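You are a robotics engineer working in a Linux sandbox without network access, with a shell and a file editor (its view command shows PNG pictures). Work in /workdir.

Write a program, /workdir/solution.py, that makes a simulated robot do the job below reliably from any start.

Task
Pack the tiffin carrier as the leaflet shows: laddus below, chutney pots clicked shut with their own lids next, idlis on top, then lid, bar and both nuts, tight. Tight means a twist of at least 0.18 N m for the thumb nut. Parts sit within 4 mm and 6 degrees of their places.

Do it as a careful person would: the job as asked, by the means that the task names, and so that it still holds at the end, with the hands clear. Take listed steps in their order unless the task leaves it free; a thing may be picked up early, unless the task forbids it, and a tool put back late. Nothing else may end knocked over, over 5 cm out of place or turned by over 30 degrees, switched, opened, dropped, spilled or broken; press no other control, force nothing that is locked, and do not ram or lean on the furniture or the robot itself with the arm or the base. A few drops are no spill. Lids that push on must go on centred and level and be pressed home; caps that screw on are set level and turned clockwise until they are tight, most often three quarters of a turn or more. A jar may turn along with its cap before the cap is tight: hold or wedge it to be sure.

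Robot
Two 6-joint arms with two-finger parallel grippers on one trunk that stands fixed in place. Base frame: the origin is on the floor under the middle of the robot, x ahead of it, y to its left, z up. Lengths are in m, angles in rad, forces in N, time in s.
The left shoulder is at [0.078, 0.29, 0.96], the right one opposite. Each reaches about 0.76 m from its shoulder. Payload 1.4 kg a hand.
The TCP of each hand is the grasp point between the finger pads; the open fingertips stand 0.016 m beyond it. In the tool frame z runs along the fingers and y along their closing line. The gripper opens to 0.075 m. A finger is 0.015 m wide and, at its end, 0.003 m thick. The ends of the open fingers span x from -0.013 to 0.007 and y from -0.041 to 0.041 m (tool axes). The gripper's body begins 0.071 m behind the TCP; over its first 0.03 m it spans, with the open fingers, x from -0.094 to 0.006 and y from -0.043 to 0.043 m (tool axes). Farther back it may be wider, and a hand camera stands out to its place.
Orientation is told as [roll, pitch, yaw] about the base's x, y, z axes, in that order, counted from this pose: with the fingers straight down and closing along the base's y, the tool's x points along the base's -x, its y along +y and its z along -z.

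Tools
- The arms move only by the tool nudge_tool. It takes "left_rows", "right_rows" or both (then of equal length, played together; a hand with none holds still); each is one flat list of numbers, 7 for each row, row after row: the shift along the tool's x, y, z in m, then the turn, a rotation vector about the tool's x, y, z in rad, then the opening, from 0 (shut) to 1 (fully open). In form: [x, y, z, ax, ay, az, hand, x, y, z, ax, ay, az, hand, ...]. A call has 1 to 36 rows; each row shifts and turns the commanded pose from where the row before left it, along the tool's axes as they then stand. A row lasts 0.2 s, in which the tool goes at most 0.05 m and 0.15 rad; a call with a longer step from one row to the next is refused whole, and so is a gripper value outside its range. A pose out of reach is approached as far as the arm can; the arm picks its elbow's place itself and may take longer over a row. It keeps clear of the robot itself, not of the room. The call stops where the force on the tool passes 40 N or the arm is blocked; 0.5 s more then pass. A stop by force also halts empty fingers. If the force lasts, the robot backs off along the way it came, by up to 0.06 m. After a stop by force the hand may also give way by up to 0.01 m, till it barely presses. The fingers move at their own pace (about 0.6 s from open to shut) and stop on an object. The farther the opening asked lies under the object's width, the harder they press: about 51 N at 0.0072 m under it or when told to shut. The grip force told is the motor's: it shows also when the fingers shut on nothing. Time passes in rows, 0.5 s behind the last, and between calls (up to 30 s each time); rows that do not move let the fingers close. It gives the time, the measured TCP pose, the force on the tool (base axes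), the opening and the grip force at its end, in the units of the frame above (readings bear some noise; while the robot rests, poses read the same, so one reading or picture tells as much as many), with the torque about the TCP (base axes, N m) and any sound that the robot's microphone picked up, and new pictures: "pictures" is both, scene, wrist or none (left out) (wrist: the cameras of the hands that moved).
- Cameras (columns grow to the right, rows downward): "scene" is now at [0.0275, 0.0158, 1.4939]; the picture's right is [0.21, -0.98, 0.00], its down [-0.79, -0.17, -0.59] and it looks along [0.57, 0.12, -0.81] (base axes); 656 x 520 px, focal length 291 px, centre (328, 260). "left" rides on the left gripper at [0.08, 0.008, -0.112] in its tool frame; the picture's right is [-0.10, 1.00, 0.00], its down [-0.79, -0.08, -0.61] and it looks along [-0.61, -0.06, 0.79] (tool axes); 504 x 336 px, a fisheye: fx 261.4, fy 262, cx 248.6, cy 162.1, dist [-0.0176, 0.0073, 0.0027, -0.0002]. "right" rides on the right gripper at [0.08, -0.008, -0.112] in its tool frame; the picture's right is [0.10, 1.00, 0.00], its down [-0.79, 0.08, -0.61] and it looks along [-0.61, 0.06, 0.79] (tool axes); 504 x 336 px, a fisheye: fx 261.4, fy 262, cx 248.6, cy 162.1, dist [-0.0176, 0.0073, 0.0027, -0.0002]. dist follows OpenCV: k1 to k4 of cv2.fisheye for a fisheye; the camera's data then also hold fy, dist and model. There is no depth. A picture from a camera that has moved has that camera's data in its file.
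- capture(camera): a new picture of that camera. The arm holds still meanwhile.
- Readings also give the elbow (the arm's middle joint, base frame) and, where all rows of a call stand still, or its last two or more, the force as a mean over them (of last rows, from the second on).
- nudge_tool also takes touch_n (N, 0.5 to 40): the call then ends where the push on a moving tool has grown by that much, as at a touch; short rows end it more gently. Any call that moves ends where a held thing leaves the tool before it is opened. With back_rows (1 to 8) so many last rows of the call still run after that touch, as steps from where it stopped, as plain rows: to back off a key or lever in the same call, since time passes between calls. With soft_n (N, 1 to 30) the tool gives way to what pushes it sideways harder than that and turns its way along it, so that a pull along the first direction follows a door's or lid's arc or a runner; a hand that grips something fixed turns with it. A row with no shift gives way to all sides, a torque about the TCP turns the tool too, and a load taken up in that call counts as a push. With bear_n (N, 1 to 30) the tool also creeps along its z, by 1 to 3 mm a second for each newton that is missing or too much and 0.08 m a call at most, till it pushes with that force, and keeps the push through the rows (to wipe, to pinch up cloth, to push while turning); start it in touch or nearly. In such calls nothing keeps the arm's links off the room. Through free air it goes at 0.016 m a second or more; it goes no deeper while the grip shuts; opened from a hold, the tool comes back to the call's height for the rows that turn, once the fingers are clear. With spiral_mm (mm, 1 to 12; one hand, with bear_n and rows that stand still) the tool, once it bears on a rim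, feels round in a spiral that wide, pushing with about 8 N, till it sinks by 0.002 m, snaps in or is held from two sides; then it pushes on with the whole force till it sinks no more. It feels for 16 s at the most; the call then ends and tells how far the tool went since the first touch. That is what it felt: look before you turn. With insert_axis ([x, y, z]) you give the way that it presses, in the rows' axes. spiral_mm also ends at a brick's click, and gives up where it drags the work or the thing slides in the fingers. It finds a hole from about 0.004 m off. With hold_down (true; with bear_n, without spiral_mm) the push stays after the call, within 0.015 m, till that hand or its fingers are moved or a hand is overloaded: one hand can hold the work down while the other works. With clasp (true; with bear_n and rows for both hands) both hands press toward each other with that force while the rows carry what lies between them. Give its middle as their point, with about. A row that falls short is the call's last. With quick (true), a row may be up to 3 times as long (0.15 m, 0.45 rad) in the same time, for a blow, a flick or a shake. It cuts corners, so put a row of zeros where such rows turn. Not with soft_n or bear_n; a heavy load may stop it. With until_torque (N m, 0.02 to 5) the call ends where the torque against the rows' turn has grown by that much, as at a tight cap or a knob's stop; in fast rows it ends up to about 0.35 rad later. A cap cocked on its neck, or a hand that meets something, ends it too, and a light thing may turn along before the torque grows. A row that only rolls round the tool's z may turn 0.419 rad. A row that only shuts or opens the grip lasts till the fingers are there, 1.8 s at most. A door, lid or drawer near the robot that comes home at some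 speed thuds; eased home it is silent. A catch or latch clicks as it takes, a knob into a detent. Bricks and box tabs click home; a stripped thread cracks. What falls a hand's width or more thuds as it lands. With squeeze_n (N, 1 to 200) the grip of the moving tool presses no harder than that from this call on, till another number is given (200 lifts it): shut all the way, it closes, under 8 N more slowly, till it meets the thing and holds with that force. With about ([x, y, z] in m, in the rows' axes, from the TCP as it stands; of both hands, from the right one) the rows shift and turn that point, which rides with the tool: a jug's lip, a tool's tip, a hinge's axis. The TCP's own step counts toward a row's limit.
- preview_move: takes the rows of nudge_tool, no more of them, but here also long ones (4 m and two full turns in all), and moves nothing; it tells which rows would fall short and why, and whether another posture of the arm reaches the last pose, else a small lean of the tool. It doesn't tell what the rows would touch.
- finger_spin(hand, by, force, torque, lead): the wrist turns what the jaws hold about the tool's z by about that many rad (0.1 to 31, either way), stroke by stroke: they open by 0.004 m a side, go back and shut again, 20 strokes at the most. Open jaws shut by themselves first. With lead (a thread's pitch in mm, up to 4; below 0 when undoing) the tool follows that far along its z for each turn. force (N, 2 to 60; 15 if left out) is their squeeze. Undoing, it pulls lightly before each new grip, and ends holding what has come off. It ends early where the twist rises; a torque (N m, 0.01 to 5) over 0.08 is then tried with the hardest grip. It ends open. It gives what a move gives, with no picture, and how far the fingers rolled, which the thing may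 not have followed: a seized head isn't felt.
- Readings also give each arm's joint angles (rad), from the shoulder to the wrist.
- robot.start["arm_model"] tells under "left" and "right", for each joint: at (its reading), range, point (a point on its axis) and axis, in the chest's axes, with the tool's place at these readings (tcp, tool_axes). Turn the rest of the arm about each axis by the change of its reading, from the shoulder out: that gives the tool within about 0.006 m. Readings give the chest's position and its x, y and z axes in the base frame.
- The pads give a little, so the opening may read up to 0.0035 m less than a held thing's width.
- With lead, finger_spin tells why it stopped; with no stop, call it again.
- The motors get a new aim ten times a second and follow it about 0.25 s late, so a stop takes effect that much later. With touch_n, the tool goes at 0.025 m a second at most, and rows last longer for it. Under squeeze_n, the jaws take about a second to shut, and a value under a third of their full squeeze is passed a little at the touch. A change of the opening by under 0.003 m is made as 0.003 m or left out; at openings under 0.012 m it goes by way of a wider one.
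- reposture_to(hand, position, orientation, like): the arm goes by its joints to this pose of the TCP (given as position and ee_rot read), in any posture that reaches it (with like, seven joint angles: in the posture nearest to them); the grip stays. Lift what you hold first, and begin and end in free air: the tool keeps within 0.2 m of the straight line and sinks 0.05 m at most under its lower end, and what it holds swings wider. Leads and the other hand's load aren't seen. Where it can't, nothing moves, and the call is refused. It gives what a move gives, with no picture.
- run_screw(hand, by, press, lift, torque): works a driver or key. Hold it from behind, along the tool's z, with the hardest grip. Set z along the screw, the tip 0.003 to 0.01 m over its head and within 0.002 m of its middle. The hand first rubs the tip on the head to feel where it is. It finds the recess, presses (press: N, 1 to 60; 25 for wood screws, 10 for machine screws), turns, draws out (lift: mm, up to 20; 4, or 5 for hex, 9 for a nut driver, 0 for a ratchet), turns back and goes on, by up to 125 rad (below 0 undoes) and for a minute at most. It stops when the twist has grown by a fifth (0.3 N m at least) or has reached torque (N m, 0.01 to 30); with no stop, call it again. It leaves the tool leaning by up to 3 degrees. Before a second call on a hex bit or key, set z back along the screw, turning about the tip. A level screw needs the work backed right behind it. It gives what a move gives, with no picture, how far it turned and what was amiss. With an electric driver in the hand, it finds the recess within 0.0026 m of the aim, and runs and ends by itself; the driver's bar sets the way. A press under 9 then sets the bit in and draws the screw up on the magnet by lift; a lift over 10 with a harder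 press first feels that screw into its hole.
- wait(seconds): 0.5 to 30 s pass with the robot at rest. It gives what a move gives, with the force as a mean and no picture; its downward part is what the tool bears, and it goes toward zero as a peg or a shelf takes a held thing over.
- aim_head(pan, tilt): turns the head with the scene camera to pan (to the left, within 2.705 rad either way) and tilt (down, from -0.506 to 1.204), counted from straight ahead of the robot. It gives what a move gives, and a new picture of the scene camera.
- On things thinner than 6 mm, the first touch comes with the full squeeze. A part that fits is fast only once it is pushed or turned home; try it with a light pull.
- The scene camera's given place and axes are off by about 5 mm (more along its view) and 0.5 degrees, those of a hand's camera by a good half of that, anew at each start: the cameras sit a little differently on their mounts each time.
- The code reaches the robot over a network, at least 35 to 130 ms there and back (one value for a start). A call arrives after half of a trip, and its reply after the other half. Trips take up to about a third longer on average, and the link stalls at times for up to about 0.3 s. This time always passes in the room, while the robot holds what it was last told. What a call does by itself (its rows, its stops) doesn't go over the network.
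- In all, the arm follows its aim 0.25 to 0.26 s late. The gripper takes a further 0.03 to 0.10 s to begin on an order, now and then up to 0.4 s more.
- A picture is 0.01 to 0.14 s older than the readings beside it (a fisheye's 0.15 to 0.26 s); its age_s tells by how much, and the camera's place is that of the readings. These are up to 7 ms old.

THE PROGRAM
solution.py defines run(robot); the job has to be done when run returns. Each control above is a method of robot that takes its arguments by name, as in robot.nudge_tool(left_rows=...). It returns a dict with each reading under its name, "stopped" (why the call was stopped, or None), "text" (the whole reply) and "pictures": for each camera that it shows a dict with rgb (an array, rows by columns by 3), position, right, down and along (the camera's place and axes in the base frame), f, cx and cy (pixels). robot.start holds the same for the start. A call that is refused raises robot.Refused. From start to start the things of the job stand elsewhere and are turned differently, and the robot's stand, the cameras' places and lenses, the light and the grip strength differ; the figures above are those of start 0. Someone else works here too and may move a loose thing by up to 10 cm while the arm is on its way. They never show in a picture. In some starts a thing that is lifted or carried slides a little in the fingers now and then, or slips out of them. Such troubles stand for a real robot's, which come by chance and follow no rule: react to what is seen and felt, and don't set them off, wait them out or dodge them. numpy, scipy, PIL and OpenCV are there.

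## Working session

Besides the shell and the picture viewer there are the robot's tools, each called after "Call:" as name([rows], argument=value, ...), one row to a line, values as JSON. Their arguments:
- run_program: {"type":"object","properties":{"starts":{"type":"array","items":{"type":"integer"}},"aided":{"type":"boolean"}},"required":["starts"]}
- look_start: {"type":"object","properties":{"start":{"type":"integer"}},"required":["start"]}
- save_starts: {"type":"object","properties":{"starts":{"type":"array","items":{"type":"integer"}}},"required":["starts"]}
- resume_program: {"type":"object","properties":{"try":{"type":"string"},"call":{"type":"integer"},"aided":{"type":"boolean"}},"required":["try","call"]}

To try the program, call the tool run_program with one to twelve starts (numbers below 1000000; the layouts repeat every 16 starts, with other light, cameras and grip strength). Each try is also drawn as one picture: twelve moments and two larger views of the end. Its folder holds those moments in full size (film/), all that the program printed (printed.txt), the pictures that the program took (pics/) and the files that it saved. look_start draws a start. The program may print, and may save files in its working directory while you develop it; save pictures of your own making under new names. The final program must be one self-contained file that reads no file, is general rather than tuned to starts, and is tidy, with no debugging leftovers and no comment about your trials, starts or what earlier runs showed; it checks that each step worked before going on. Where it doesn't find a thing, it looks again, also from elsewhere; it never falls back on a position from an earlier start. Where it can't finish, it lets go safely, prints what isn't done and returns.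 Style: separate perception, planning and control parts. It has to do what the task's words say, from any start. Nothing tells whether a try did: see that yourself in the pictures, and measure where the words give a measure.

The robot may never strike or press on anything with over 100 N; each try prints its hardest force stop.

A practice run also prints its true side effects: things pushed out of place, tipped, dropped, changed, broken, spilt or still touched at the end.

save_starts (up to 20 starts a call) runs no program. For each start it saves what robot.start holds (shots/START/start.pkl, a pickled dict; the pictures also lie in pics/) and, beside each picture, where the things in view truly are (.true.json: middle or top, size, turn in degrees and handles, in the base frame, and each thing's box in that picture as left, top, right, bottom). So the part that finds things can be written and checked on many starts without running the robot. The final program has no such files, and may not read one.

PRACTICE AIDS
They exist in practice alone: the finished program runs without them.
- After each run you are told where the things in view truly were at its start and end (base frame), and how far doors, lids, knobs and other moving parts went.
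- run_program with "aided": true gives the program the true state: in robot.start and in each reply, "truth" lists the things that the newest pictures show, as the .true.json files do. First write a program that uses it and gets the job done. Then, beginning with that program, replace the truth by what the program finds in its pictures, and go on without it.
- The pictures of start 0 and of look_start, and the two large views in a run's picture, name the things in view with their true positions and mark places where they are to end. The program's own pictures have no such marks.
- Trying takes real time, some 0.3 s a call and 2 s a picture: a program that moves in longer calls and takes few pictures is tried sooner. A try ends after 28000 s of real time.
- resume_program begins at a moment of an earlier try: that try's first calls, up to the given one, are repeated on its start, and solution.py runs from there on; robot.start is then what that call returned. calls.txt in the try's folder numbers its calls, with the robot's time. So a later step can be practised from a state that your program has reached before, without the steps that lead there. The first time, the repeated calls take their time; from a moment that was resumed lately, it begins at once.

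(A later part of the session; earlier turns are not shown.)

```bash
cd /workdir && wc -l src/*.py
```

```text
   167 src/a_geometry.py
   221 src/b_arm.py
   298 src/c_parts.py
   239 src/d_picture.py
   405 src/e_world.py
   285 src/f_plan.py
   338 src/g_control.py
   110 src/h_job.py
   228 src/i_steps.py
   257 src/j_pack.py
  2548 total
```

```bash
cd /workdir && cat src/a_geometry.py src/b_arm.py src/c_parts.py
```

```text
import cv2
import numpy as np
from scipy import ndimage
from scipy.spatial.transform import Rotation


class Setback(Exception):
    """Something did not go as planned; the step may be tried again."""


class Missing(Setback):
    """A thing is not where it was thought to be."""

    def __init__(self, thing):
        super().__init__(f"the {thing} is not to be seen")
        self.thing = thing


class Stopped(Setback):
    """The robot ended a move early."""


# =====================================================================================
# Geometry helpers. A pose is a 4 x 4 matrix; lengths are in m, angles in rad.
# =====================================================================================

EX, EY, EZ = np.eye(3)
FINGERS_DOWN = np.diag([-1.0, 1.0, -1.0])


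def unit(v):
    v = np.asarray(v, float)
    return v / (np.linalg.norm(v, axis=-1, keepdims=True) + 1e-12)


def wrap(angle, period=2 * np.pi):
    return (angle + period / 2) % period - period / 2


def heading(angle):
    angle = np.asarray(angle, float)
    return np.stack([np.cos(angle), np.sin(angle), np.zeros_like(angle)], -1)


def bearing(v):
    return float(np.arctan2(v[1], v[0]))


def skew(v):
    return np.array([[0.0, -v[2], v[1]], [v[2], 0.0, -v[0]], [-v[1], v[0], 0.0]])


def turn(vector):
    """Rotation matrix of a rotation vector."""
    return cv2.Rodrigues(np.asarray(vector, float).reshape(3, 1))[0]


def turn_vector(R):
    """Rotation vector of a rotation matrix."""
    s = np.array([R[2, 1] - R[1, 2], R[0, 2] - R[2, 0], R[1, 0] - R[0, 1]]) / 2
    sine, cosine = np.linalg.norm(s), (R[0, 0] + R[1, 1] + R[2, 2] - 1) / 2
    if cosine < -0.9:
        return Rotation.from_matrix(R).as_rotvec()
    return s * (np.arctan2(sine, cosine) / sine) if sine > 1e-9 else s


def orthonormal(M):
    U, _, V = np.linalg.svd(M)
    return U @ V


def pose(R=None, p=None):
    T = np.eye(4)
    if R is not None:
        T[:3, :3] = R
    if p is not None:
        T[:3, 3] = p
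    return T


def flat_pose(x, y, z, yaw=0.0):
    return pose(turn(EZ * yaw), (x, y, z))


def inverse(T):
    return pose(T[:3, :3].T, -T[:3, :3].T @ T[:3, 3])


def apply(T, points):
    return np.asarray(points, float) @ T[:3, :3].T + T[:3, 3]


def shifted(T, by):
    return pose(T[:3, :3], T[:3, 3] + by)


def yaw_of(T):
    return bearing(T[:3, 0])


def lean_of(T):
    return float(np.arccos(np.clip(T[2, 2], -1, 1)))


def small_move(x):
    """Pose of a small move, given as shift and rotation vector."""
    return pose(turn(x[3:6]), x[:3])


def move_of(T):
    return np.r_[T[:3, 3], turn_vector(T[:3, :3])]


def adjoint(T):
    """Carries a small move from the frame T into its parent frame."""
    A = np.zeros((6, 6))
    A[:3, :3] = A[3:, 3:] = T[:3, :3]
    A[:3, 3:] = skew(T[:3, 3]) @ T[:3, :3]
    return A


def blend(A, B, t):
    return pose(A[:3, :3] @ turn(t * turn_vector(A[:3, :3].T @ B[:3, :3])), A[:3, 3] + t * (B[:3, 3] - A[:3, 3]))


def gap(A, B):
    """Distance and angle between two poses."""
    return (float(np.linalg.norm(A[:3, 3] - B[:3, 3])),
            float(np.linalg.norm(turn_vector(A[:3, :3].T @ B[:3, :3]))))


def turned_about(T, point, vector):
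    R = turn(vector)
    return pose(R, point - R @ point) @ T


def about(axis, angles):
    """Stack of rotations about one of the coordinate axes."""
    angles = np.asarray(angles, float)
    R = np.zeros(angles.shape + (3, 3))
    i, j = (axis + 1) % 3, (axis + 2) % 3
    R[..., axis, axis] = 1
    R[..., i, i] = R[..., j, j] = np.cos(angles)
    R[..., j, i] = np.sin(angles)
    R[..., i, j] = -R[..., j, i]
    return R


def hand_pose(c):
    """Hand poses from rows of x, y, z, roll, pitch, yaw; at zero angles the fingers point down."""
    c = np.asarray(c, float)
    T = np.zeros(c.shape[:-1] + (4, 4))
    T[..., :3, :3] = about(2, c[..., 5]) @ about(1, c[..., 4]) @ about(0, c[..., 3]) @ FINGERS_DOWN
    T[..., :3, 3] = c[..., :3]
    T[..., 3, 3] = 1
    return T


def hand_coordinates(T):
    return np.r_[T[:3, 3], Rotation.from_matrix(T[:3, :3] @ FINGERS_DOWN).as_euler("xyz")]


def grid(*axes):
    """All combinations of the given values, one in each row."""
    return np.stack(np.meshgrid(*axes, indexing="ij"), -1).reshape(-1, len(axes)).astype(float)


# =====================================================================================
# Arm model: ideal kinematics, and the errors that lie between readings and real hand.
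# =====================================================================================

JOINT_SLOTS = [0, 1, 3, 4, 5, 6]
MAX_OPENING = 0.075
LEAST_SLACK = 0.035     # nearer to its end, a joint does not follow its aim
FULL_SQUEEZE, LIGHT_SQUEEZE, SOFT_SQUEEZE = 200, 12, 3
FINGERTIP = np.array([[0.007, 0.0, 0.016], [-0.008, 0.0, 0.016]])


def read_pose(reply, hand):
    return hand_pose([*reply[hand + "_position"], *reply[hand + "_ee_rot"]])


def camera_pose(shot):
    axes = np.array([shot["right"], shot["down"], shot["along"]], float).T
    return pose(orthonormal(axes), shot["position"])


def finger_spheres():
    """Spheres (x, y, z, radius) that fill the finger on the tool's +y side when it is shut."""
    spheres = []
    for z in (14.5, 11, 7, 3, -2, -7, -12, -18, -25, -33, -42, -54):
        r = np.interp(z, (-65, -50, -12, 16), (11, 10.5, 3, 1.5))
        back = np.interp(z, (-45, -32, 16), (-88, -55, -8)) + 1.2 * r
        count = int((7.5 - r - back) / max(5, 1.3 * r)) + 2
        spheres += [(x, r, z, r) for x in np.linspace(back, 7.5 - r, count)]
    spheres += [(x, 17, -60, 5) for x in np.linspace(-84, 4, 12)]
    return np.array(spheres) / 1000


FINGER = finger_spheres()
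PALM = np.vstack([grid(np.linspace(-78, -10, 5), np.linspace(-29, 29, 4), [-82], [17]),
                  grid(np.linspace(-88, 0, 12), [-39, 39], [-72, -94], [6]),
                  grid([-88, 0], np.linspace(-32, 32, 9), [-72, -94], [6]),
                  grid([-44], [0], [-110, -130, -150], [31])]) / 1000
CAMERA_BOOM = np.vstack([grid(np.linspace(-10, 65, 7), [0], [-126], [10]), [[85, 0, -122, 23]]]) / 1000


def hand_spheres(opening):
    """The gripper and its camera, in the tool frame."""
    finger = FINGER + [0, opening / 2, 0, 0]
    return np.vstack([finger, finger * [1, -1, 1, 1], PALM, CAMERA_BOOM])


def carried(T, spheres):
    """Spheres after a move by a pose, or by each of a stack of poses."""
    centres = spheres[:, :3] @ np.swapaxes(T[..., :3, :3], -1, -2) + T[..., None, :3, 3]
    return np.concatenate([centres, np.broadcast_to(spheres[:, 3:], centres.shape[:-1] + (1,))], -1)


class Kinematics:
    """Closed-form kinematics of a yaw-pitch-pitch-pitch-yaw-roll arm; works on stacks."""

    def __init__(self, start, hand):
        model = start["arm_model"][hand]
        chest = np.array(start["chest position"], float)
        points = np.array(model["point"])[JOINT_SLOTS] + chest
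        axes = unit(np.array(model["axis"])[JOINT_SLOTS])
        tool = pose(orthonormal(np.array(model["tool_axes"]).T), np.array(model["tcp"]) + chest)
        self.limits = np.array(model["range"])[JOINT_SLOTS]
        self.shoulder = np.r_[points[0, :2], points[1, 2]]
        wrist = points[4] + axes[4] * ((points[5] - points[4]) @ axes[4])
        self.links = [np.linalg.norm(b - a) for a, b in
                      zip([self.shoulder, *points[1:4]], [*points[1:4], wrist])]
        self.wrist = apply(inverse(tool), wrist) * [1, 0, 1]
        self.sign, self.zero = np.ones(6), np.zeros(6)
        ideal = self.solve(tool)
        self.sign = np.sign((self.chain(ideal)[2] * axes).sum(1))
        self.zero = ideal - self.sign * np.array(model["at"])[JOINT_SLOTS]

    def chain(self, q):
        """Tool pose, and a point and the direction of each joint's axis."""
        c = np.asarray(q) * self.sign + self.zero
        swing = about(2, c[..., 0])
        upper, fore, wrist = (swing @ about(1, c[..., 1:k].sum(-1)) for k in (2, 3, 4))
        p1 = self.shoulder + self.links[0] * swing[..., 0]
        p2 = p1 + self.links[1] * upper[..., 2]
        p3 = p2 + self.links[2] * fore[..., 0]
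        p4 = p3 - self.links[3] * wrist[..., 2]
        R = wrist @ about(0, c[..., 4]) @ about(2, c[..., 5])
        T = np.zeros(c.shape[:-1] + (4, 4))
        T[..., :3, :3] = R @ FINGERS_DOWN
        T[..., :3, 3] = p4 - T[..., :3, :3] @ self.wrist
        T[..., 3, 3] = 1
        points = np.stack([0 * p1 + self.shoulder, p1, p2, p3, p4, p4], -2)
        axes = np.stack([swing[..., 2]] + [swing[..., 1]] * 3 + [wrist[..., 0], R[..., 2]], -2)
        return T, points, axes * self.sign[:, None]

    def tool(self, q):
        return self.chain(q)[0]

    def solve(self, T):
        """Joint angles for a tool pose; NaN where it is out of reach."""
        w = T[..., :3, 3] + T[..., :3, :3] @ self.wrist - self.shoulder
        c0 = np.arctan2(w[..., 1], w[..., 0])
        M = about(2, -c0) @ T[..., :3, :3] @ FINGERS_DOWN
        c4 = np.arcsin(np.clip(-M[..., 1, 2], -1, 1))
        c5 = np.arctan2(M[..., 1, 0], M[..., 1, 1])
        pitch = np.arctan2(M[..., 0, 2], M[..., 2, 2])
        ahead = np.hypot(w[..., 0], w[..., 1]) - self.links[0] + self.links[3] * np.sin(pitch)
        up = w[..., 2] + self.links[3] * np.cos(pitch)
        a, b, d = self.links[1], self.links[2], np.hypot(ahead, up)
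        with np.errstate(invalid="ignore"):
            c1 = np.arctan2(ahead, up) - np.arccos((a * a + d * d - b * b) / (2 * a * d))
        fore = np.arctan2(a * np.cos(c1) - up, ahead - a * np.sin(c1))
        c = np.stack([c0, c1, fore - c1, pitch - fore, c4, c5], -1)
        return (c - self.zero) * self.sign

    def slack(self, q):
        """Least distance of any joint from its end, the stretched elbow included."""
        room = np.minimum(q - self.limits[:, 0], self.limits[:, 1] - q).min(-1)
        bend = q[..., 2] * self.sign[2] + self.zero[2] + np.pi / 2
        return np.nan_to_num(np.minimum(room, (bend - 0.3) / 3), nan=-1.0)

    def weight_torques(self, q):
        """Rough torque of the links' weight about each joint."""
        T, P, A = self.chain(q)
        hand = T[..., :3, 3] + T[..., :3, :3] @ [-0.04, 0.0, -0.09]
        middles = np.concatenate([(P[..., :5, :] + P[..., 1:, :]) / 2, hand[..., None, :]], -2)
        weights = 9.81 * np.array([0.0, 1.2, 1.0, 0.45, 0.4, 0.9])
        borne = np.triu(np.tile(weights, (6, 1)))
        lever = borne @ middles - borne.sum(1)[:, None] * P
        return (np.cross(lever, -EZ) * A).sum(-1)


class ArmModel:
    """Where the hand and its camera really are, given the readings and learnt errors."""

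    OFFSET, BASE, SAG, PLAY, DRIFT, MOUNT = (slice(6 * i, 6 * i + 6) for i in range(6))
    USUAL = np.r_[np.zeros(12), 0.0, 0.0006, 0.0005, 0.005, 0.005, 0.0,
                  0.0025, 0.0, 0.0, 0.0005, 0.002, 0.001, np.zeros(12)]
    DRIFT_SPREAD = np.array([0.0005] * 3 + [0.0016] * 3)
    SPREAD = np.r_[0.015, 0.02, 0.02, 0.05, 0.04, 0.05,
                   0.012, 0.008, 0.008, 0.015, 0.025, 0.015,
                   0.0, 0.001, 0.0015, 0.005, 0.005, 0.0,
                   0.0015, 0.0005, 0.0005, 0.001, 0.001, 0.001,
                   DRIFT_SPREAD,
                   0.003, 0.003, 0.003, 0.004, 0.004, 0.004]

    def __init__(self, start, hand):
        self.hand = hand
        self.kin = Kinematics(start, hand)
        self.errors = self.USUAL.copy()
        self.side = np.zeros(6)
        self.q = np.array(start[hand + "_joint angles"])[JOINT_SLOTS]
        self.read(start)
        self.stated_mount = inverse(read_pose(start, hand)) @ camera_pose(start["pictures"][hand])

    def read(self, reply, way=()):
        """Takes new readings; way lists joint angles that were passed since the last."""
        q = np.array(reply[self.hand + "_joint angles"])[JOINT_SLOTS]
        T, P, A = self.kin.chain(q)
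        told = read_pose(reply, self.hand)
        J = np.vstack([np.cross(A, T[:3, 3] - P).T / 1e-4, A.T / 4e-4, np.eye(6) / 8e-4])
        miss = np.r_[(told[:3, 3] - T[:3, 3]) / 1e-4, turn_vector(told[:3, :3] @ T[:3, :3].T) / 4e-4, np.zeros(6)]
        for passed in [*way, q + np.linalg.lstsq(J, miss, rcond=None)[0]]:
            self.side = self.side_after(self.side, passed - self.q)
            self.q = passed
        self.opening = float(reply[self.hand + "_grip_width"])

    def side_after(self, side, step):
        """Which flank of its play each joint lies on (-1 to 1) after a step."""
        return np.clip(side + step / np.maximum(self.errors[self.PLAY], 0.001), -1, 1)

    def base(self):
        at = pose(p=self.kin.shoulder)
        return at @ small_move(self.errors[self.BASE]) @ inverse(at)

    def bend(self, q, side):
        e = self.errors
        return e[self.OFFSET] + e[self.SAG] * self.kin.weight_torques(q) - e[self.PLAY] * side

    def tool(self, q=None):
        q = self.q if q is None else q
        return self.base() @ self.kin.tool(q + self.bend(q, self.side)) @ small_move(self.errors[self.DRIFT])

    def mount(self):
        return self.stated_mount @ small_move(self.errors[self.MOUNT])

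    def camera(self):
        return self.tool() @ self.mount()

    def solve(self, T, side=0.0):
        """Readings at which the real hand is at T."""
        links = self.kin.solve(inverse(self.base()) @ T @ inverse(small_move(self.errors[self.DRIFT])))
        return links - self.bend(links - self.errors[self.OFFSET], side)

    def slack(self, T):
        return self.kin.slack(self.solve(T))

    def within_reach(self, T):
        """A pose, leaned outward about the fingertips as far as the wrist needs to get there."""
        tips = apply(T, FINGERTIP.mean(0))
        axis, leans = heading(bearing(tips - self.kin.shoulder) - np.pi / 2), np.arange(0, 0.2, 0.01)
        leaned = np.array([turned_about(T, tips, axis * lean) for lean in leans])
        return leaned[np.argmax(np.minimum(self.slack(leaned), LEAST_SLACK) - 0.2 * leans)]

    def link_spheres(self, q):
        """Spheres that fill the arm from its shoulder to its wrist."""
        P = apply(self.base(), self.kin.chain(q + self.errors[self.OFFSET])[1])
        ahead = unit(np.cross(P[..., 4, :] - P[..., 3, :], np.cross(P[..., 2, :] - P[..., 1, :],
                                                                    P[..., 3, :] - P[..., 2, :])))
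        centres = [P[..., j, :] + t * (P[..., j + 1, :] - P[..., j, :]) for j in (1, 2) for t in np.arange(6) / 6]
        centres += [P[..., 3, :], P[..., 4, :], P[..., 4, :] + 0.045 * ahead]
        radii = np.array([0.055] * 7 + [0.045] * 6 + [0.038, 0.032])
        centres = np.stack(centres, -2)
        return np.concatenate([centres, np.broadcast_to(radii[:, None], centres.shape[:-1] + (1,))], -1)

    def spheres(self):
        return np.vstack([carried(self.tool(), hand_spheres(self.opening)), self.link_spheres(self.q)])

    def sensitivity(self):
        """How the real hand moves (base axes) with each of the errors."""
        _, P, A = self.kin.chain(self.q + self.bend(self.q, self.side))
        joints = adjoint(self.base()) @ np.vstack([np.cross(P, A).T, A.T])
        return np.hstack([joints, adjoint(pose(p=self.kin.shoulder)), joints * self.kin.weight_torques(self.q),
                          -joints * self.side, adjoint(self.tool()), np.zeros((6, 6))])


# =====================================================================================
# The parts. Each has its origin in the middle of its underside and its x along the
# line of the rods. An outline is a list of edges: points, directions along the edge,
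# outward directions, and the shade in which the part stands out from what lies behind.
# Its bulk is a list of upright cans: x, y, inner radius, outer radius, bottom, top.
# =====================================================================================

TABLE_Z = 0.74
TRAY_HALF_X, TRAY_HALF_Y, TRAY_RIM, TRAY_FLOOR = 0.160, 0.155, 0.0146, 0.004
ROD_X, ROD_R, ROD_TOP, THREAD_START = 0.0685, 0.0029, 0.181, 0.161
PLATE_R, PLATE_H, LUG_X, LUG_Y = 0.0603, 0.0088, 0.079, 0.012
TIN_R, TIN_H, TIN_WALL, TIN_FLOOR, TIN_FOOT, DIVIDER_H = 0.0586, 0.0477, 0.002, 0.006, 0.003, 0.017
EAR_R, HOLE_R, EAR_H, TIN_EAR_Z, LID_EAR_Z = 0.0088, 0.0035, 0.003, 0.044, 0.0063
LID_R, LID_EDGE, KNOB_R, KNOB_TOP = 0.0587, 0.0041, 0.0169, 0.0185
LADDU_R, LADDU_CUP = 0.0168, 0.002
IDLI_R, IDLI_H = 0.0192, 0.023
POT_R, POT_FOOT, POT_H, SEAT_X, SEAT_R, SEAT_H = 0.0214, 0.0209, 0.0267, 0.027, 0.024, 0.009
CAP_R, CAP_H, CAP_SKIRT = 0.0247, 0.0096, 0.004
BAR_X, BAR_Y, BAR_TOP, BAR_HOLE_R = 0.0788, 0.0104, 0.0145, 0.0036
HANDLE_X, HANDLE_R, HANDLE_Z, STAY_X = 0.021, 0.007, 0.048, 0.024
NUT_R, NUT_H, BORE_R, COLLAR_R = 0.01275, 0.0169, 0.0033, 0.011
NUT_SLIDE, NUT_TRAVEL, PITCH = 0.008, 0.006, 0.001     # a nut slides onto its rod, then is screwed down
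TIN_STEP, FOOD_RING = 0.045, 0.0323
TILTS = np.arange(0.0, 0.95, 0.1)       # how far the fingers may lean away from the arm


def ring(centre, radius, shade, count, arc=(0.0, 2 * np.pi), out=1):
    a = arc[0] + (arc[1] - arc[0]) * (np.arange(count) + 0.5) / count
    return centre + radius * heading(a), heading(a + np.pi / 2), out * heading(a), shade


def line(a, b, out, shade, count):
    a, b = np.asarray(a, float), np.asarray(b, float)
    t = (np.arange(count)[:, None] + 0.5) / count
    return a + t * (b - a), np.tile(unit(b - a), (count, 1)), np.tile(unit(out), (count, 1)), shade


def cylinder_sides(eye, a, b, radius, shade, count):
    """The two straight edges of a cylinder's silhouette."""
    axis = unit(b - a)
    toward = eye - a - axis * ((eye - a) @ axis)
    cosine = min(radius / np.linalg.norm(toward), 1.0)
    outs = [cosine * unit(toward) + s * np.sqrt(1 - cosine ** 2) * np.cross(axis, unit(toward)) for s in (1, -1)]
    return [line(a + radius * out, b + radius * out, out, shade, count) for out in outs]


def rounded(eye, radius, height, shade, count, arc=np.pi):
    """Silhouette of a ball, or of a disc with a round edge, up to an angle either side of its top."""
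    centre = EZ * height / 2
    view = unit(eye - centre)
    side = unit(np.cross(EZ + 0.001 * EX, view))
    a = arc * (2 * np.arange(count)[:, None] + 1 - count) / count
    out = np.cos(a) * np.cross(view, side) + np.sin(a) * side
    for _ in range(3):
        points = centre + (radius - height / 2) * unit(out * [1, 1, 0]) + height / 2 * out
        rays = unit(eye - points)
        out = unit(out - rays * (out * rays).sum(1, keepdims=True))
    return points, np.cross(rays, out), out, shade


def ear_edges(z):
    edges = []
    for a in (0.0, np.pi):
        centre = ROD_X * heading(a) + EZ * z
        edges += [ring(centre, EAR_R, "shiny", 18, (a - 2.2, a + 2.2)), ring(centre, HOLE_R, "shiny", 10, out=-1)]
    return edges


def rim_edges(radius, z):
    return [ring(EZ * z, radius, "steel", 36, (a + 0.2, a + np.pi - 0.2)) for a in (0.0, np.pi)]


def pinches(c, inset, lowest=0.002):
    """Hand poses (rows of coordinates) with the pads on a point, this far from the fingers' ends."""
    T = hand_pose(c) @ pose(p=[0.4 * inset - 0.0005, 0, inset - FINGERTIP[0, 2]])
    T[:, 2, 3] += np.maximum(lowest - carried(T, np.c_[FINGERTIP, [0, 0]])[..., 2].min(1), 0)
    return T


def upright_pinches(z, inset, lowest=0.002, rolls=(0.0,)):
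    return pinches(grid([0], [0], [z], rolls, -TILTS, [0]), inset, lowest)


class Part:
    name = ""
    period = None       # turn after which the part looks the same; None if it is round
    radius = 0.0
    height = 0.0
    face = 0.0          # height at which it shows as a patch of its colour
    colour = "grey"
    weight = 0.0
    width = 0.0         # between the fingers
    squeeze = FULL_SQUEEZE
    spare = 0.014       # by how much the fingers stand wider on their way to it
    release = 0.0045    # and when they leave it
    hole = None         # height at which it first meets the rods, if it goes on them

    def __repr__(self):
        return self.name

    def turns(self):
        """The turns after which it looks the same."""
        return np.array([flat_pose(0, 0, 0, a) for a in np.arange(0, 2 * np.pi - 0.01, self.period or np.pi / 12)])

    def holds(self):
        """Poses of a hand that holds it, but for those turns."""
        raise NotImplementedError

    def fittings(self):
        """Further cans that a hand must keep off."""
        return []

    def outline(self, eye):
        raise NotImplementedError

    def cans(self):
        return [(0, 0, 0, self.radius, 0, self.height)]


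class Tray(Part):
    name, period, radius, height, colour = "tray", np.pi, TRAY_HALF_X, TRAY_RIM, "purple"

    def outline(self, eye):
        x, y, z, c = TRAY_HALF_X, TRAY_HALF_Y, TRAY_RIM, 0.025
        return ([line((s * x, c - y, z), (s * x, y - c, z), s * EX, "purple", 24) for s in (1, -1)]
                + [line((c - x, s * y, z), (x - c, s * y, z), s * EY, "purple", 24) for s in (1, -1)])

    def cans(self):
        return []


class Frame(Part):
    name, period, radius, height, face = "frame", np.pi, PLATE_R, PLATE_H, PLATE_H
    width, spare, release, weight = 2 * ROD_R, 0.024, 0.016, 4.6

    def fittings(self):
        return [(s * ROD_X, 0, 0, ROD_R + 0.004, 0, ROD_TOP + 0.002) for s in (1, -1)]

    def holds(self):
        return pinches(grid([ROD_X], [0], [0.145], [0], -TILTS[1::2], np.arange(24) * np.pi / 12), 0.010)

    def outline(self, eye):
        edges = [ring(EZ * PLATE_H, PLATE_R, "steel", 30, (a + 0.3, a + np.pi - 0.3)) for a in (0.0, np.pi)]
        for s in (1, -1):
            near, end, foot = (np.array([s * x, 0, PLATE_H]) for x in (PLATE_R + 0.003, LUG_X, ROD_X))
            edges.append(line(end - 0.009 * EY, end + 0.009 * EY, s * EX, "steel", 5))
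            edges += [line(near + t * LUG_Y * EY, end + t * LUG_Y * EY, t * EY, "steel", 5) for t in (1, -1)]
            thread, tip = (foot + EZ * (z - PLATE_H) for z in (THREAD_START, ROD_TOP))
            edges += cylinder_sides(eye, thread + 0.002 * EZ, tip - 0.002 * EZ, ROD_R, "steel", 8)
            edges.append(ring(tip, 0.7 * ROD_R, "steel", 3, bearing(foot - eye) + np.array([-0.6, 0.6])))
        return edges

    def cans(self):
        return ([(0, 0, 0, PLATE_R, 0, PLATE_H)]
                + [(s * ROD_X, 0, 0, r, 0, z) for s in (1, -1) for r, z in ((LUG_Y, PLATE_H), (ROD_R, ROD_TOP))])


class Tin(Part):
    name, period, radius, height, face = "tin", np.pi, TIN_R, TIN_H, TIN_H
    width, release, weight, hole = 0.004, 0.008, 0.8, TIN_EAR_Z - EAR_H

    def holds(self):
        a, side, tilt = grid(np.radians(np.arange(60, 121, 10)), [1, -1], TILTS).T
        wall = (TIN_R - TIN_WALL) * heading(a) + EZ * (TIN_H - 0.014)
        return pinches(np.c_[wall, 0 * a, -tilt, a + side * np.pi / 2], 0.006)

    def outline(self, eye):
        return rim_edges(TIN_R, TIN_H) + ear_edges(TIN_EAR_Z)

    def cans(self):
        return ([(0, 0, TIN_R - TIN_WALL, TIN_R, 0, TIN_H), (0, 0, 0, TIN_R, 0, TIN_FLOOR)]
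                + [(s * ROD_X, 0, HOLE_R, EAR_R, TIN_EAR_Z - EAR_H, TIN_EAR_Z) for s in (1, -1)])


class DividedTin(Tin):
    name = "divided tin"

    def fittings(self):
        return [(*xy, 0, 0.0015, 0, DIVIDER_H) for t in np.linspace(-0.054, 0.054, 28) for xy in ((t, 0), (0, t))]


class PotTin(Tin):
    name = "pot tin"


class Lid(Part):
    name, period, radius, height, face = "lid", np.pi, LID_R, KNOB_TOP, LID_EDGE
    width, release, weight, hole = 2 * KNOB_R, 0.010, 0.5, LID_EAR_Z - EAR_H

    def holds(self):
        return pinches(grid([0], [0], [0.013], [0], -TILTS, np.arange(12) * np.pi / 12), 0.003, 0.0085)

    def outline(self, eye):
        return rim_edges(LID_R, LID_EDGE) + ear_edges(LID_EAR_Z)

    def cans(self):
        return ([(0, 0, 0, LID_R, 0, LID_EDGE), (0, 0, 0, KNOB_R, 0, KNOB_TOP)]
                + [(s * ROD_X, 0, HOLE_R, EAR_R, LID_EAR_Z - EAR_H, LID_EAR_Z) for s in (1, -1)])


class Laddu(Part):
    name, radius, height, face, colour = "laddu", LADDU_R, 2 * LADDU_R, LADDU_R, "orange"
    width, squeeze = 2 * LADDU_R, SOFT_SQUEEZE

    def holds(self):
        return upright_pinches(LADDU_R, 0.003, rolls=(-0.1, 0.0, 0.1))

    def outline(self, eye):
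        return [rounded(eye, LADDU_R, 2 * LADDU_R, "orange", 32)]

    def cans(self):
        return [(0, 0, 0, LADDU_R * r, 0, LADDU_R * (1 + h)) for r, h in ((1, 0.4), (0.85, 0.75), (0.55, 1))]


class Idli(Part):
    name, radius, height, face, colour = "idli", IDLI_R, IDLI_H, IDLI_H / 2, "white"
    width, squeeze = 2 * IDLI_R, SOFT_SQUEEZE

    def holds(self):
        return upright_pinches(IDLI_H / 2, 0.003, rolls=(-0.14, 0.0, 0.14))

    def outline(self, eye):
        return [rounded(eye, IDLI_R, IDLI_H, "pale", 30, 2.3)]

    def cans(self):
        return [(0, 0, 0, IDLI_R, 0, 0.7 * IDLI_H), (0, 0, 0, 0.75 * IDLI_R, 0, IDLI_H)]


class Pot(Part):
    radius, height, face = POT_R, POT_H, POT_H / 2
    width, squeeze, spare = 2 * POT_R, LIGHT_SQUEEZE, 0.012

    def __init__(self, colour):
        self.name, self.colour = colour + " pot", colour

    def holds(self):
        return upright_pinches(POT_H - 0.008, 0.005)

    def outline(self, eye):
        a = bearing(eye)
        return [ring(EZ * POT_H, POT_R, self.colour, 32, (a + 1.1, a + 2 * np.pi - 1.1)),
                ring(EZ * 0.0, POT_FOOT, self.colour, 12, (a - 1.35, a + 1.35))]


class Cap(Part):
    radius, height, face = CAP_R, CAP_H, CAP_H / 2
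    width, squeeze, spare = 2 * CAP_R, LIGHT_SQUEEZE, 0.011

    def __init__(self, colour):
        self.name, self.colour = colour + " pot lid", colour

    def holds(self):
        return upright_pinches(0.005, 0.003, 0.0015)

    def outline(self, eye):
        a = bearing(eye)
        return [ring(EZ * CAP_H, CAP_R, self.colour, 28, (a + 1.2, a + 2 * np.pi - 1.2)),
                ring(EZ * 0.0, CAP_R, self.colour, 18, (a - 1.3, a + 1.3))]


class Bar(Part):
    name, period, radius, height, face = "bar", np.pi, BAR_Y, BAR_TOP, BAR_TOP
    width, release, weight, hole = 0.052, 0.010, 0.5, 0.0

    def holds(self):
        return pinches(grid([0], [0], [HANDLE_Z - 0.004], [0], -TILTS, [np.pi / 2]), 0.008)

    def outline(self, eye):
        x, y, z = BAR_X, BAR_Y, BAR_TOP
        edges = [line((-x, s * y, z), (x, s * y, z), s * EY, "steel", 24) for s in (1, -1)]
        edges += [line((s * x, -y, z), (s * x, y, z), s * EX, "steel", 8) for s in (1, -1)]
        edges += [ring(np.array([s * ROD_X, 0, z]), BAR_HOLE_R, "dark", 10) for s in (1, -1)]
        ends = [np.array([s * 0.8 * HANDLE_X, 0, HANDLE_Z]) for s in (1, -1)]
        return edges + cylinder_sides(eye, *ends, HANDLE_R, "dark", 8)

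    def cans(self):
        return ([(x, 0, 0, BAR_Y, 0, BAR_TOP) for x in np.linspace(-ROD_X, ROD_X, 9)]
                + [(x, 0, 0, HANDLE_R, HANDLE_Z - HANDLE_R, HANDLE_Z + HANDLE_R) for x in np.linspace(-0.018, 0.018, 5)])


class Nut(Part):
    name, radius, height, face, colour = "nut", NUT_R, NUT_H, NUT_H / 2, "black"
    width, release, hole = 2 * NUT_R, 0.012, 0.0

    def holds(self):
        return upright_pinches(0.010, 0.003, 0.0055)

    @staticmethod
    def turning_holds():
        """At these leans the wrist stays about over the nut while the hand turns round it."""
        return pinches(grid([0], [0], [0.010], [0], [-0.25, -0.35, -0.15, -0.5], [0]), 0.003, 0.005)

    def outline(self, eye):
        a = bearing(eye)
        return [ring(EZ * NUT_H, NUT_R, "steel", 22, (a + 1.3, a + 2 * np.pi - 1.3)),
                ring(EZ * NUT_H, BORE_R, "dark", 10), ring(EZ * 0.0, COLLAR_R, "dark", 8, (a - 0.6, a + 0.6))]
```

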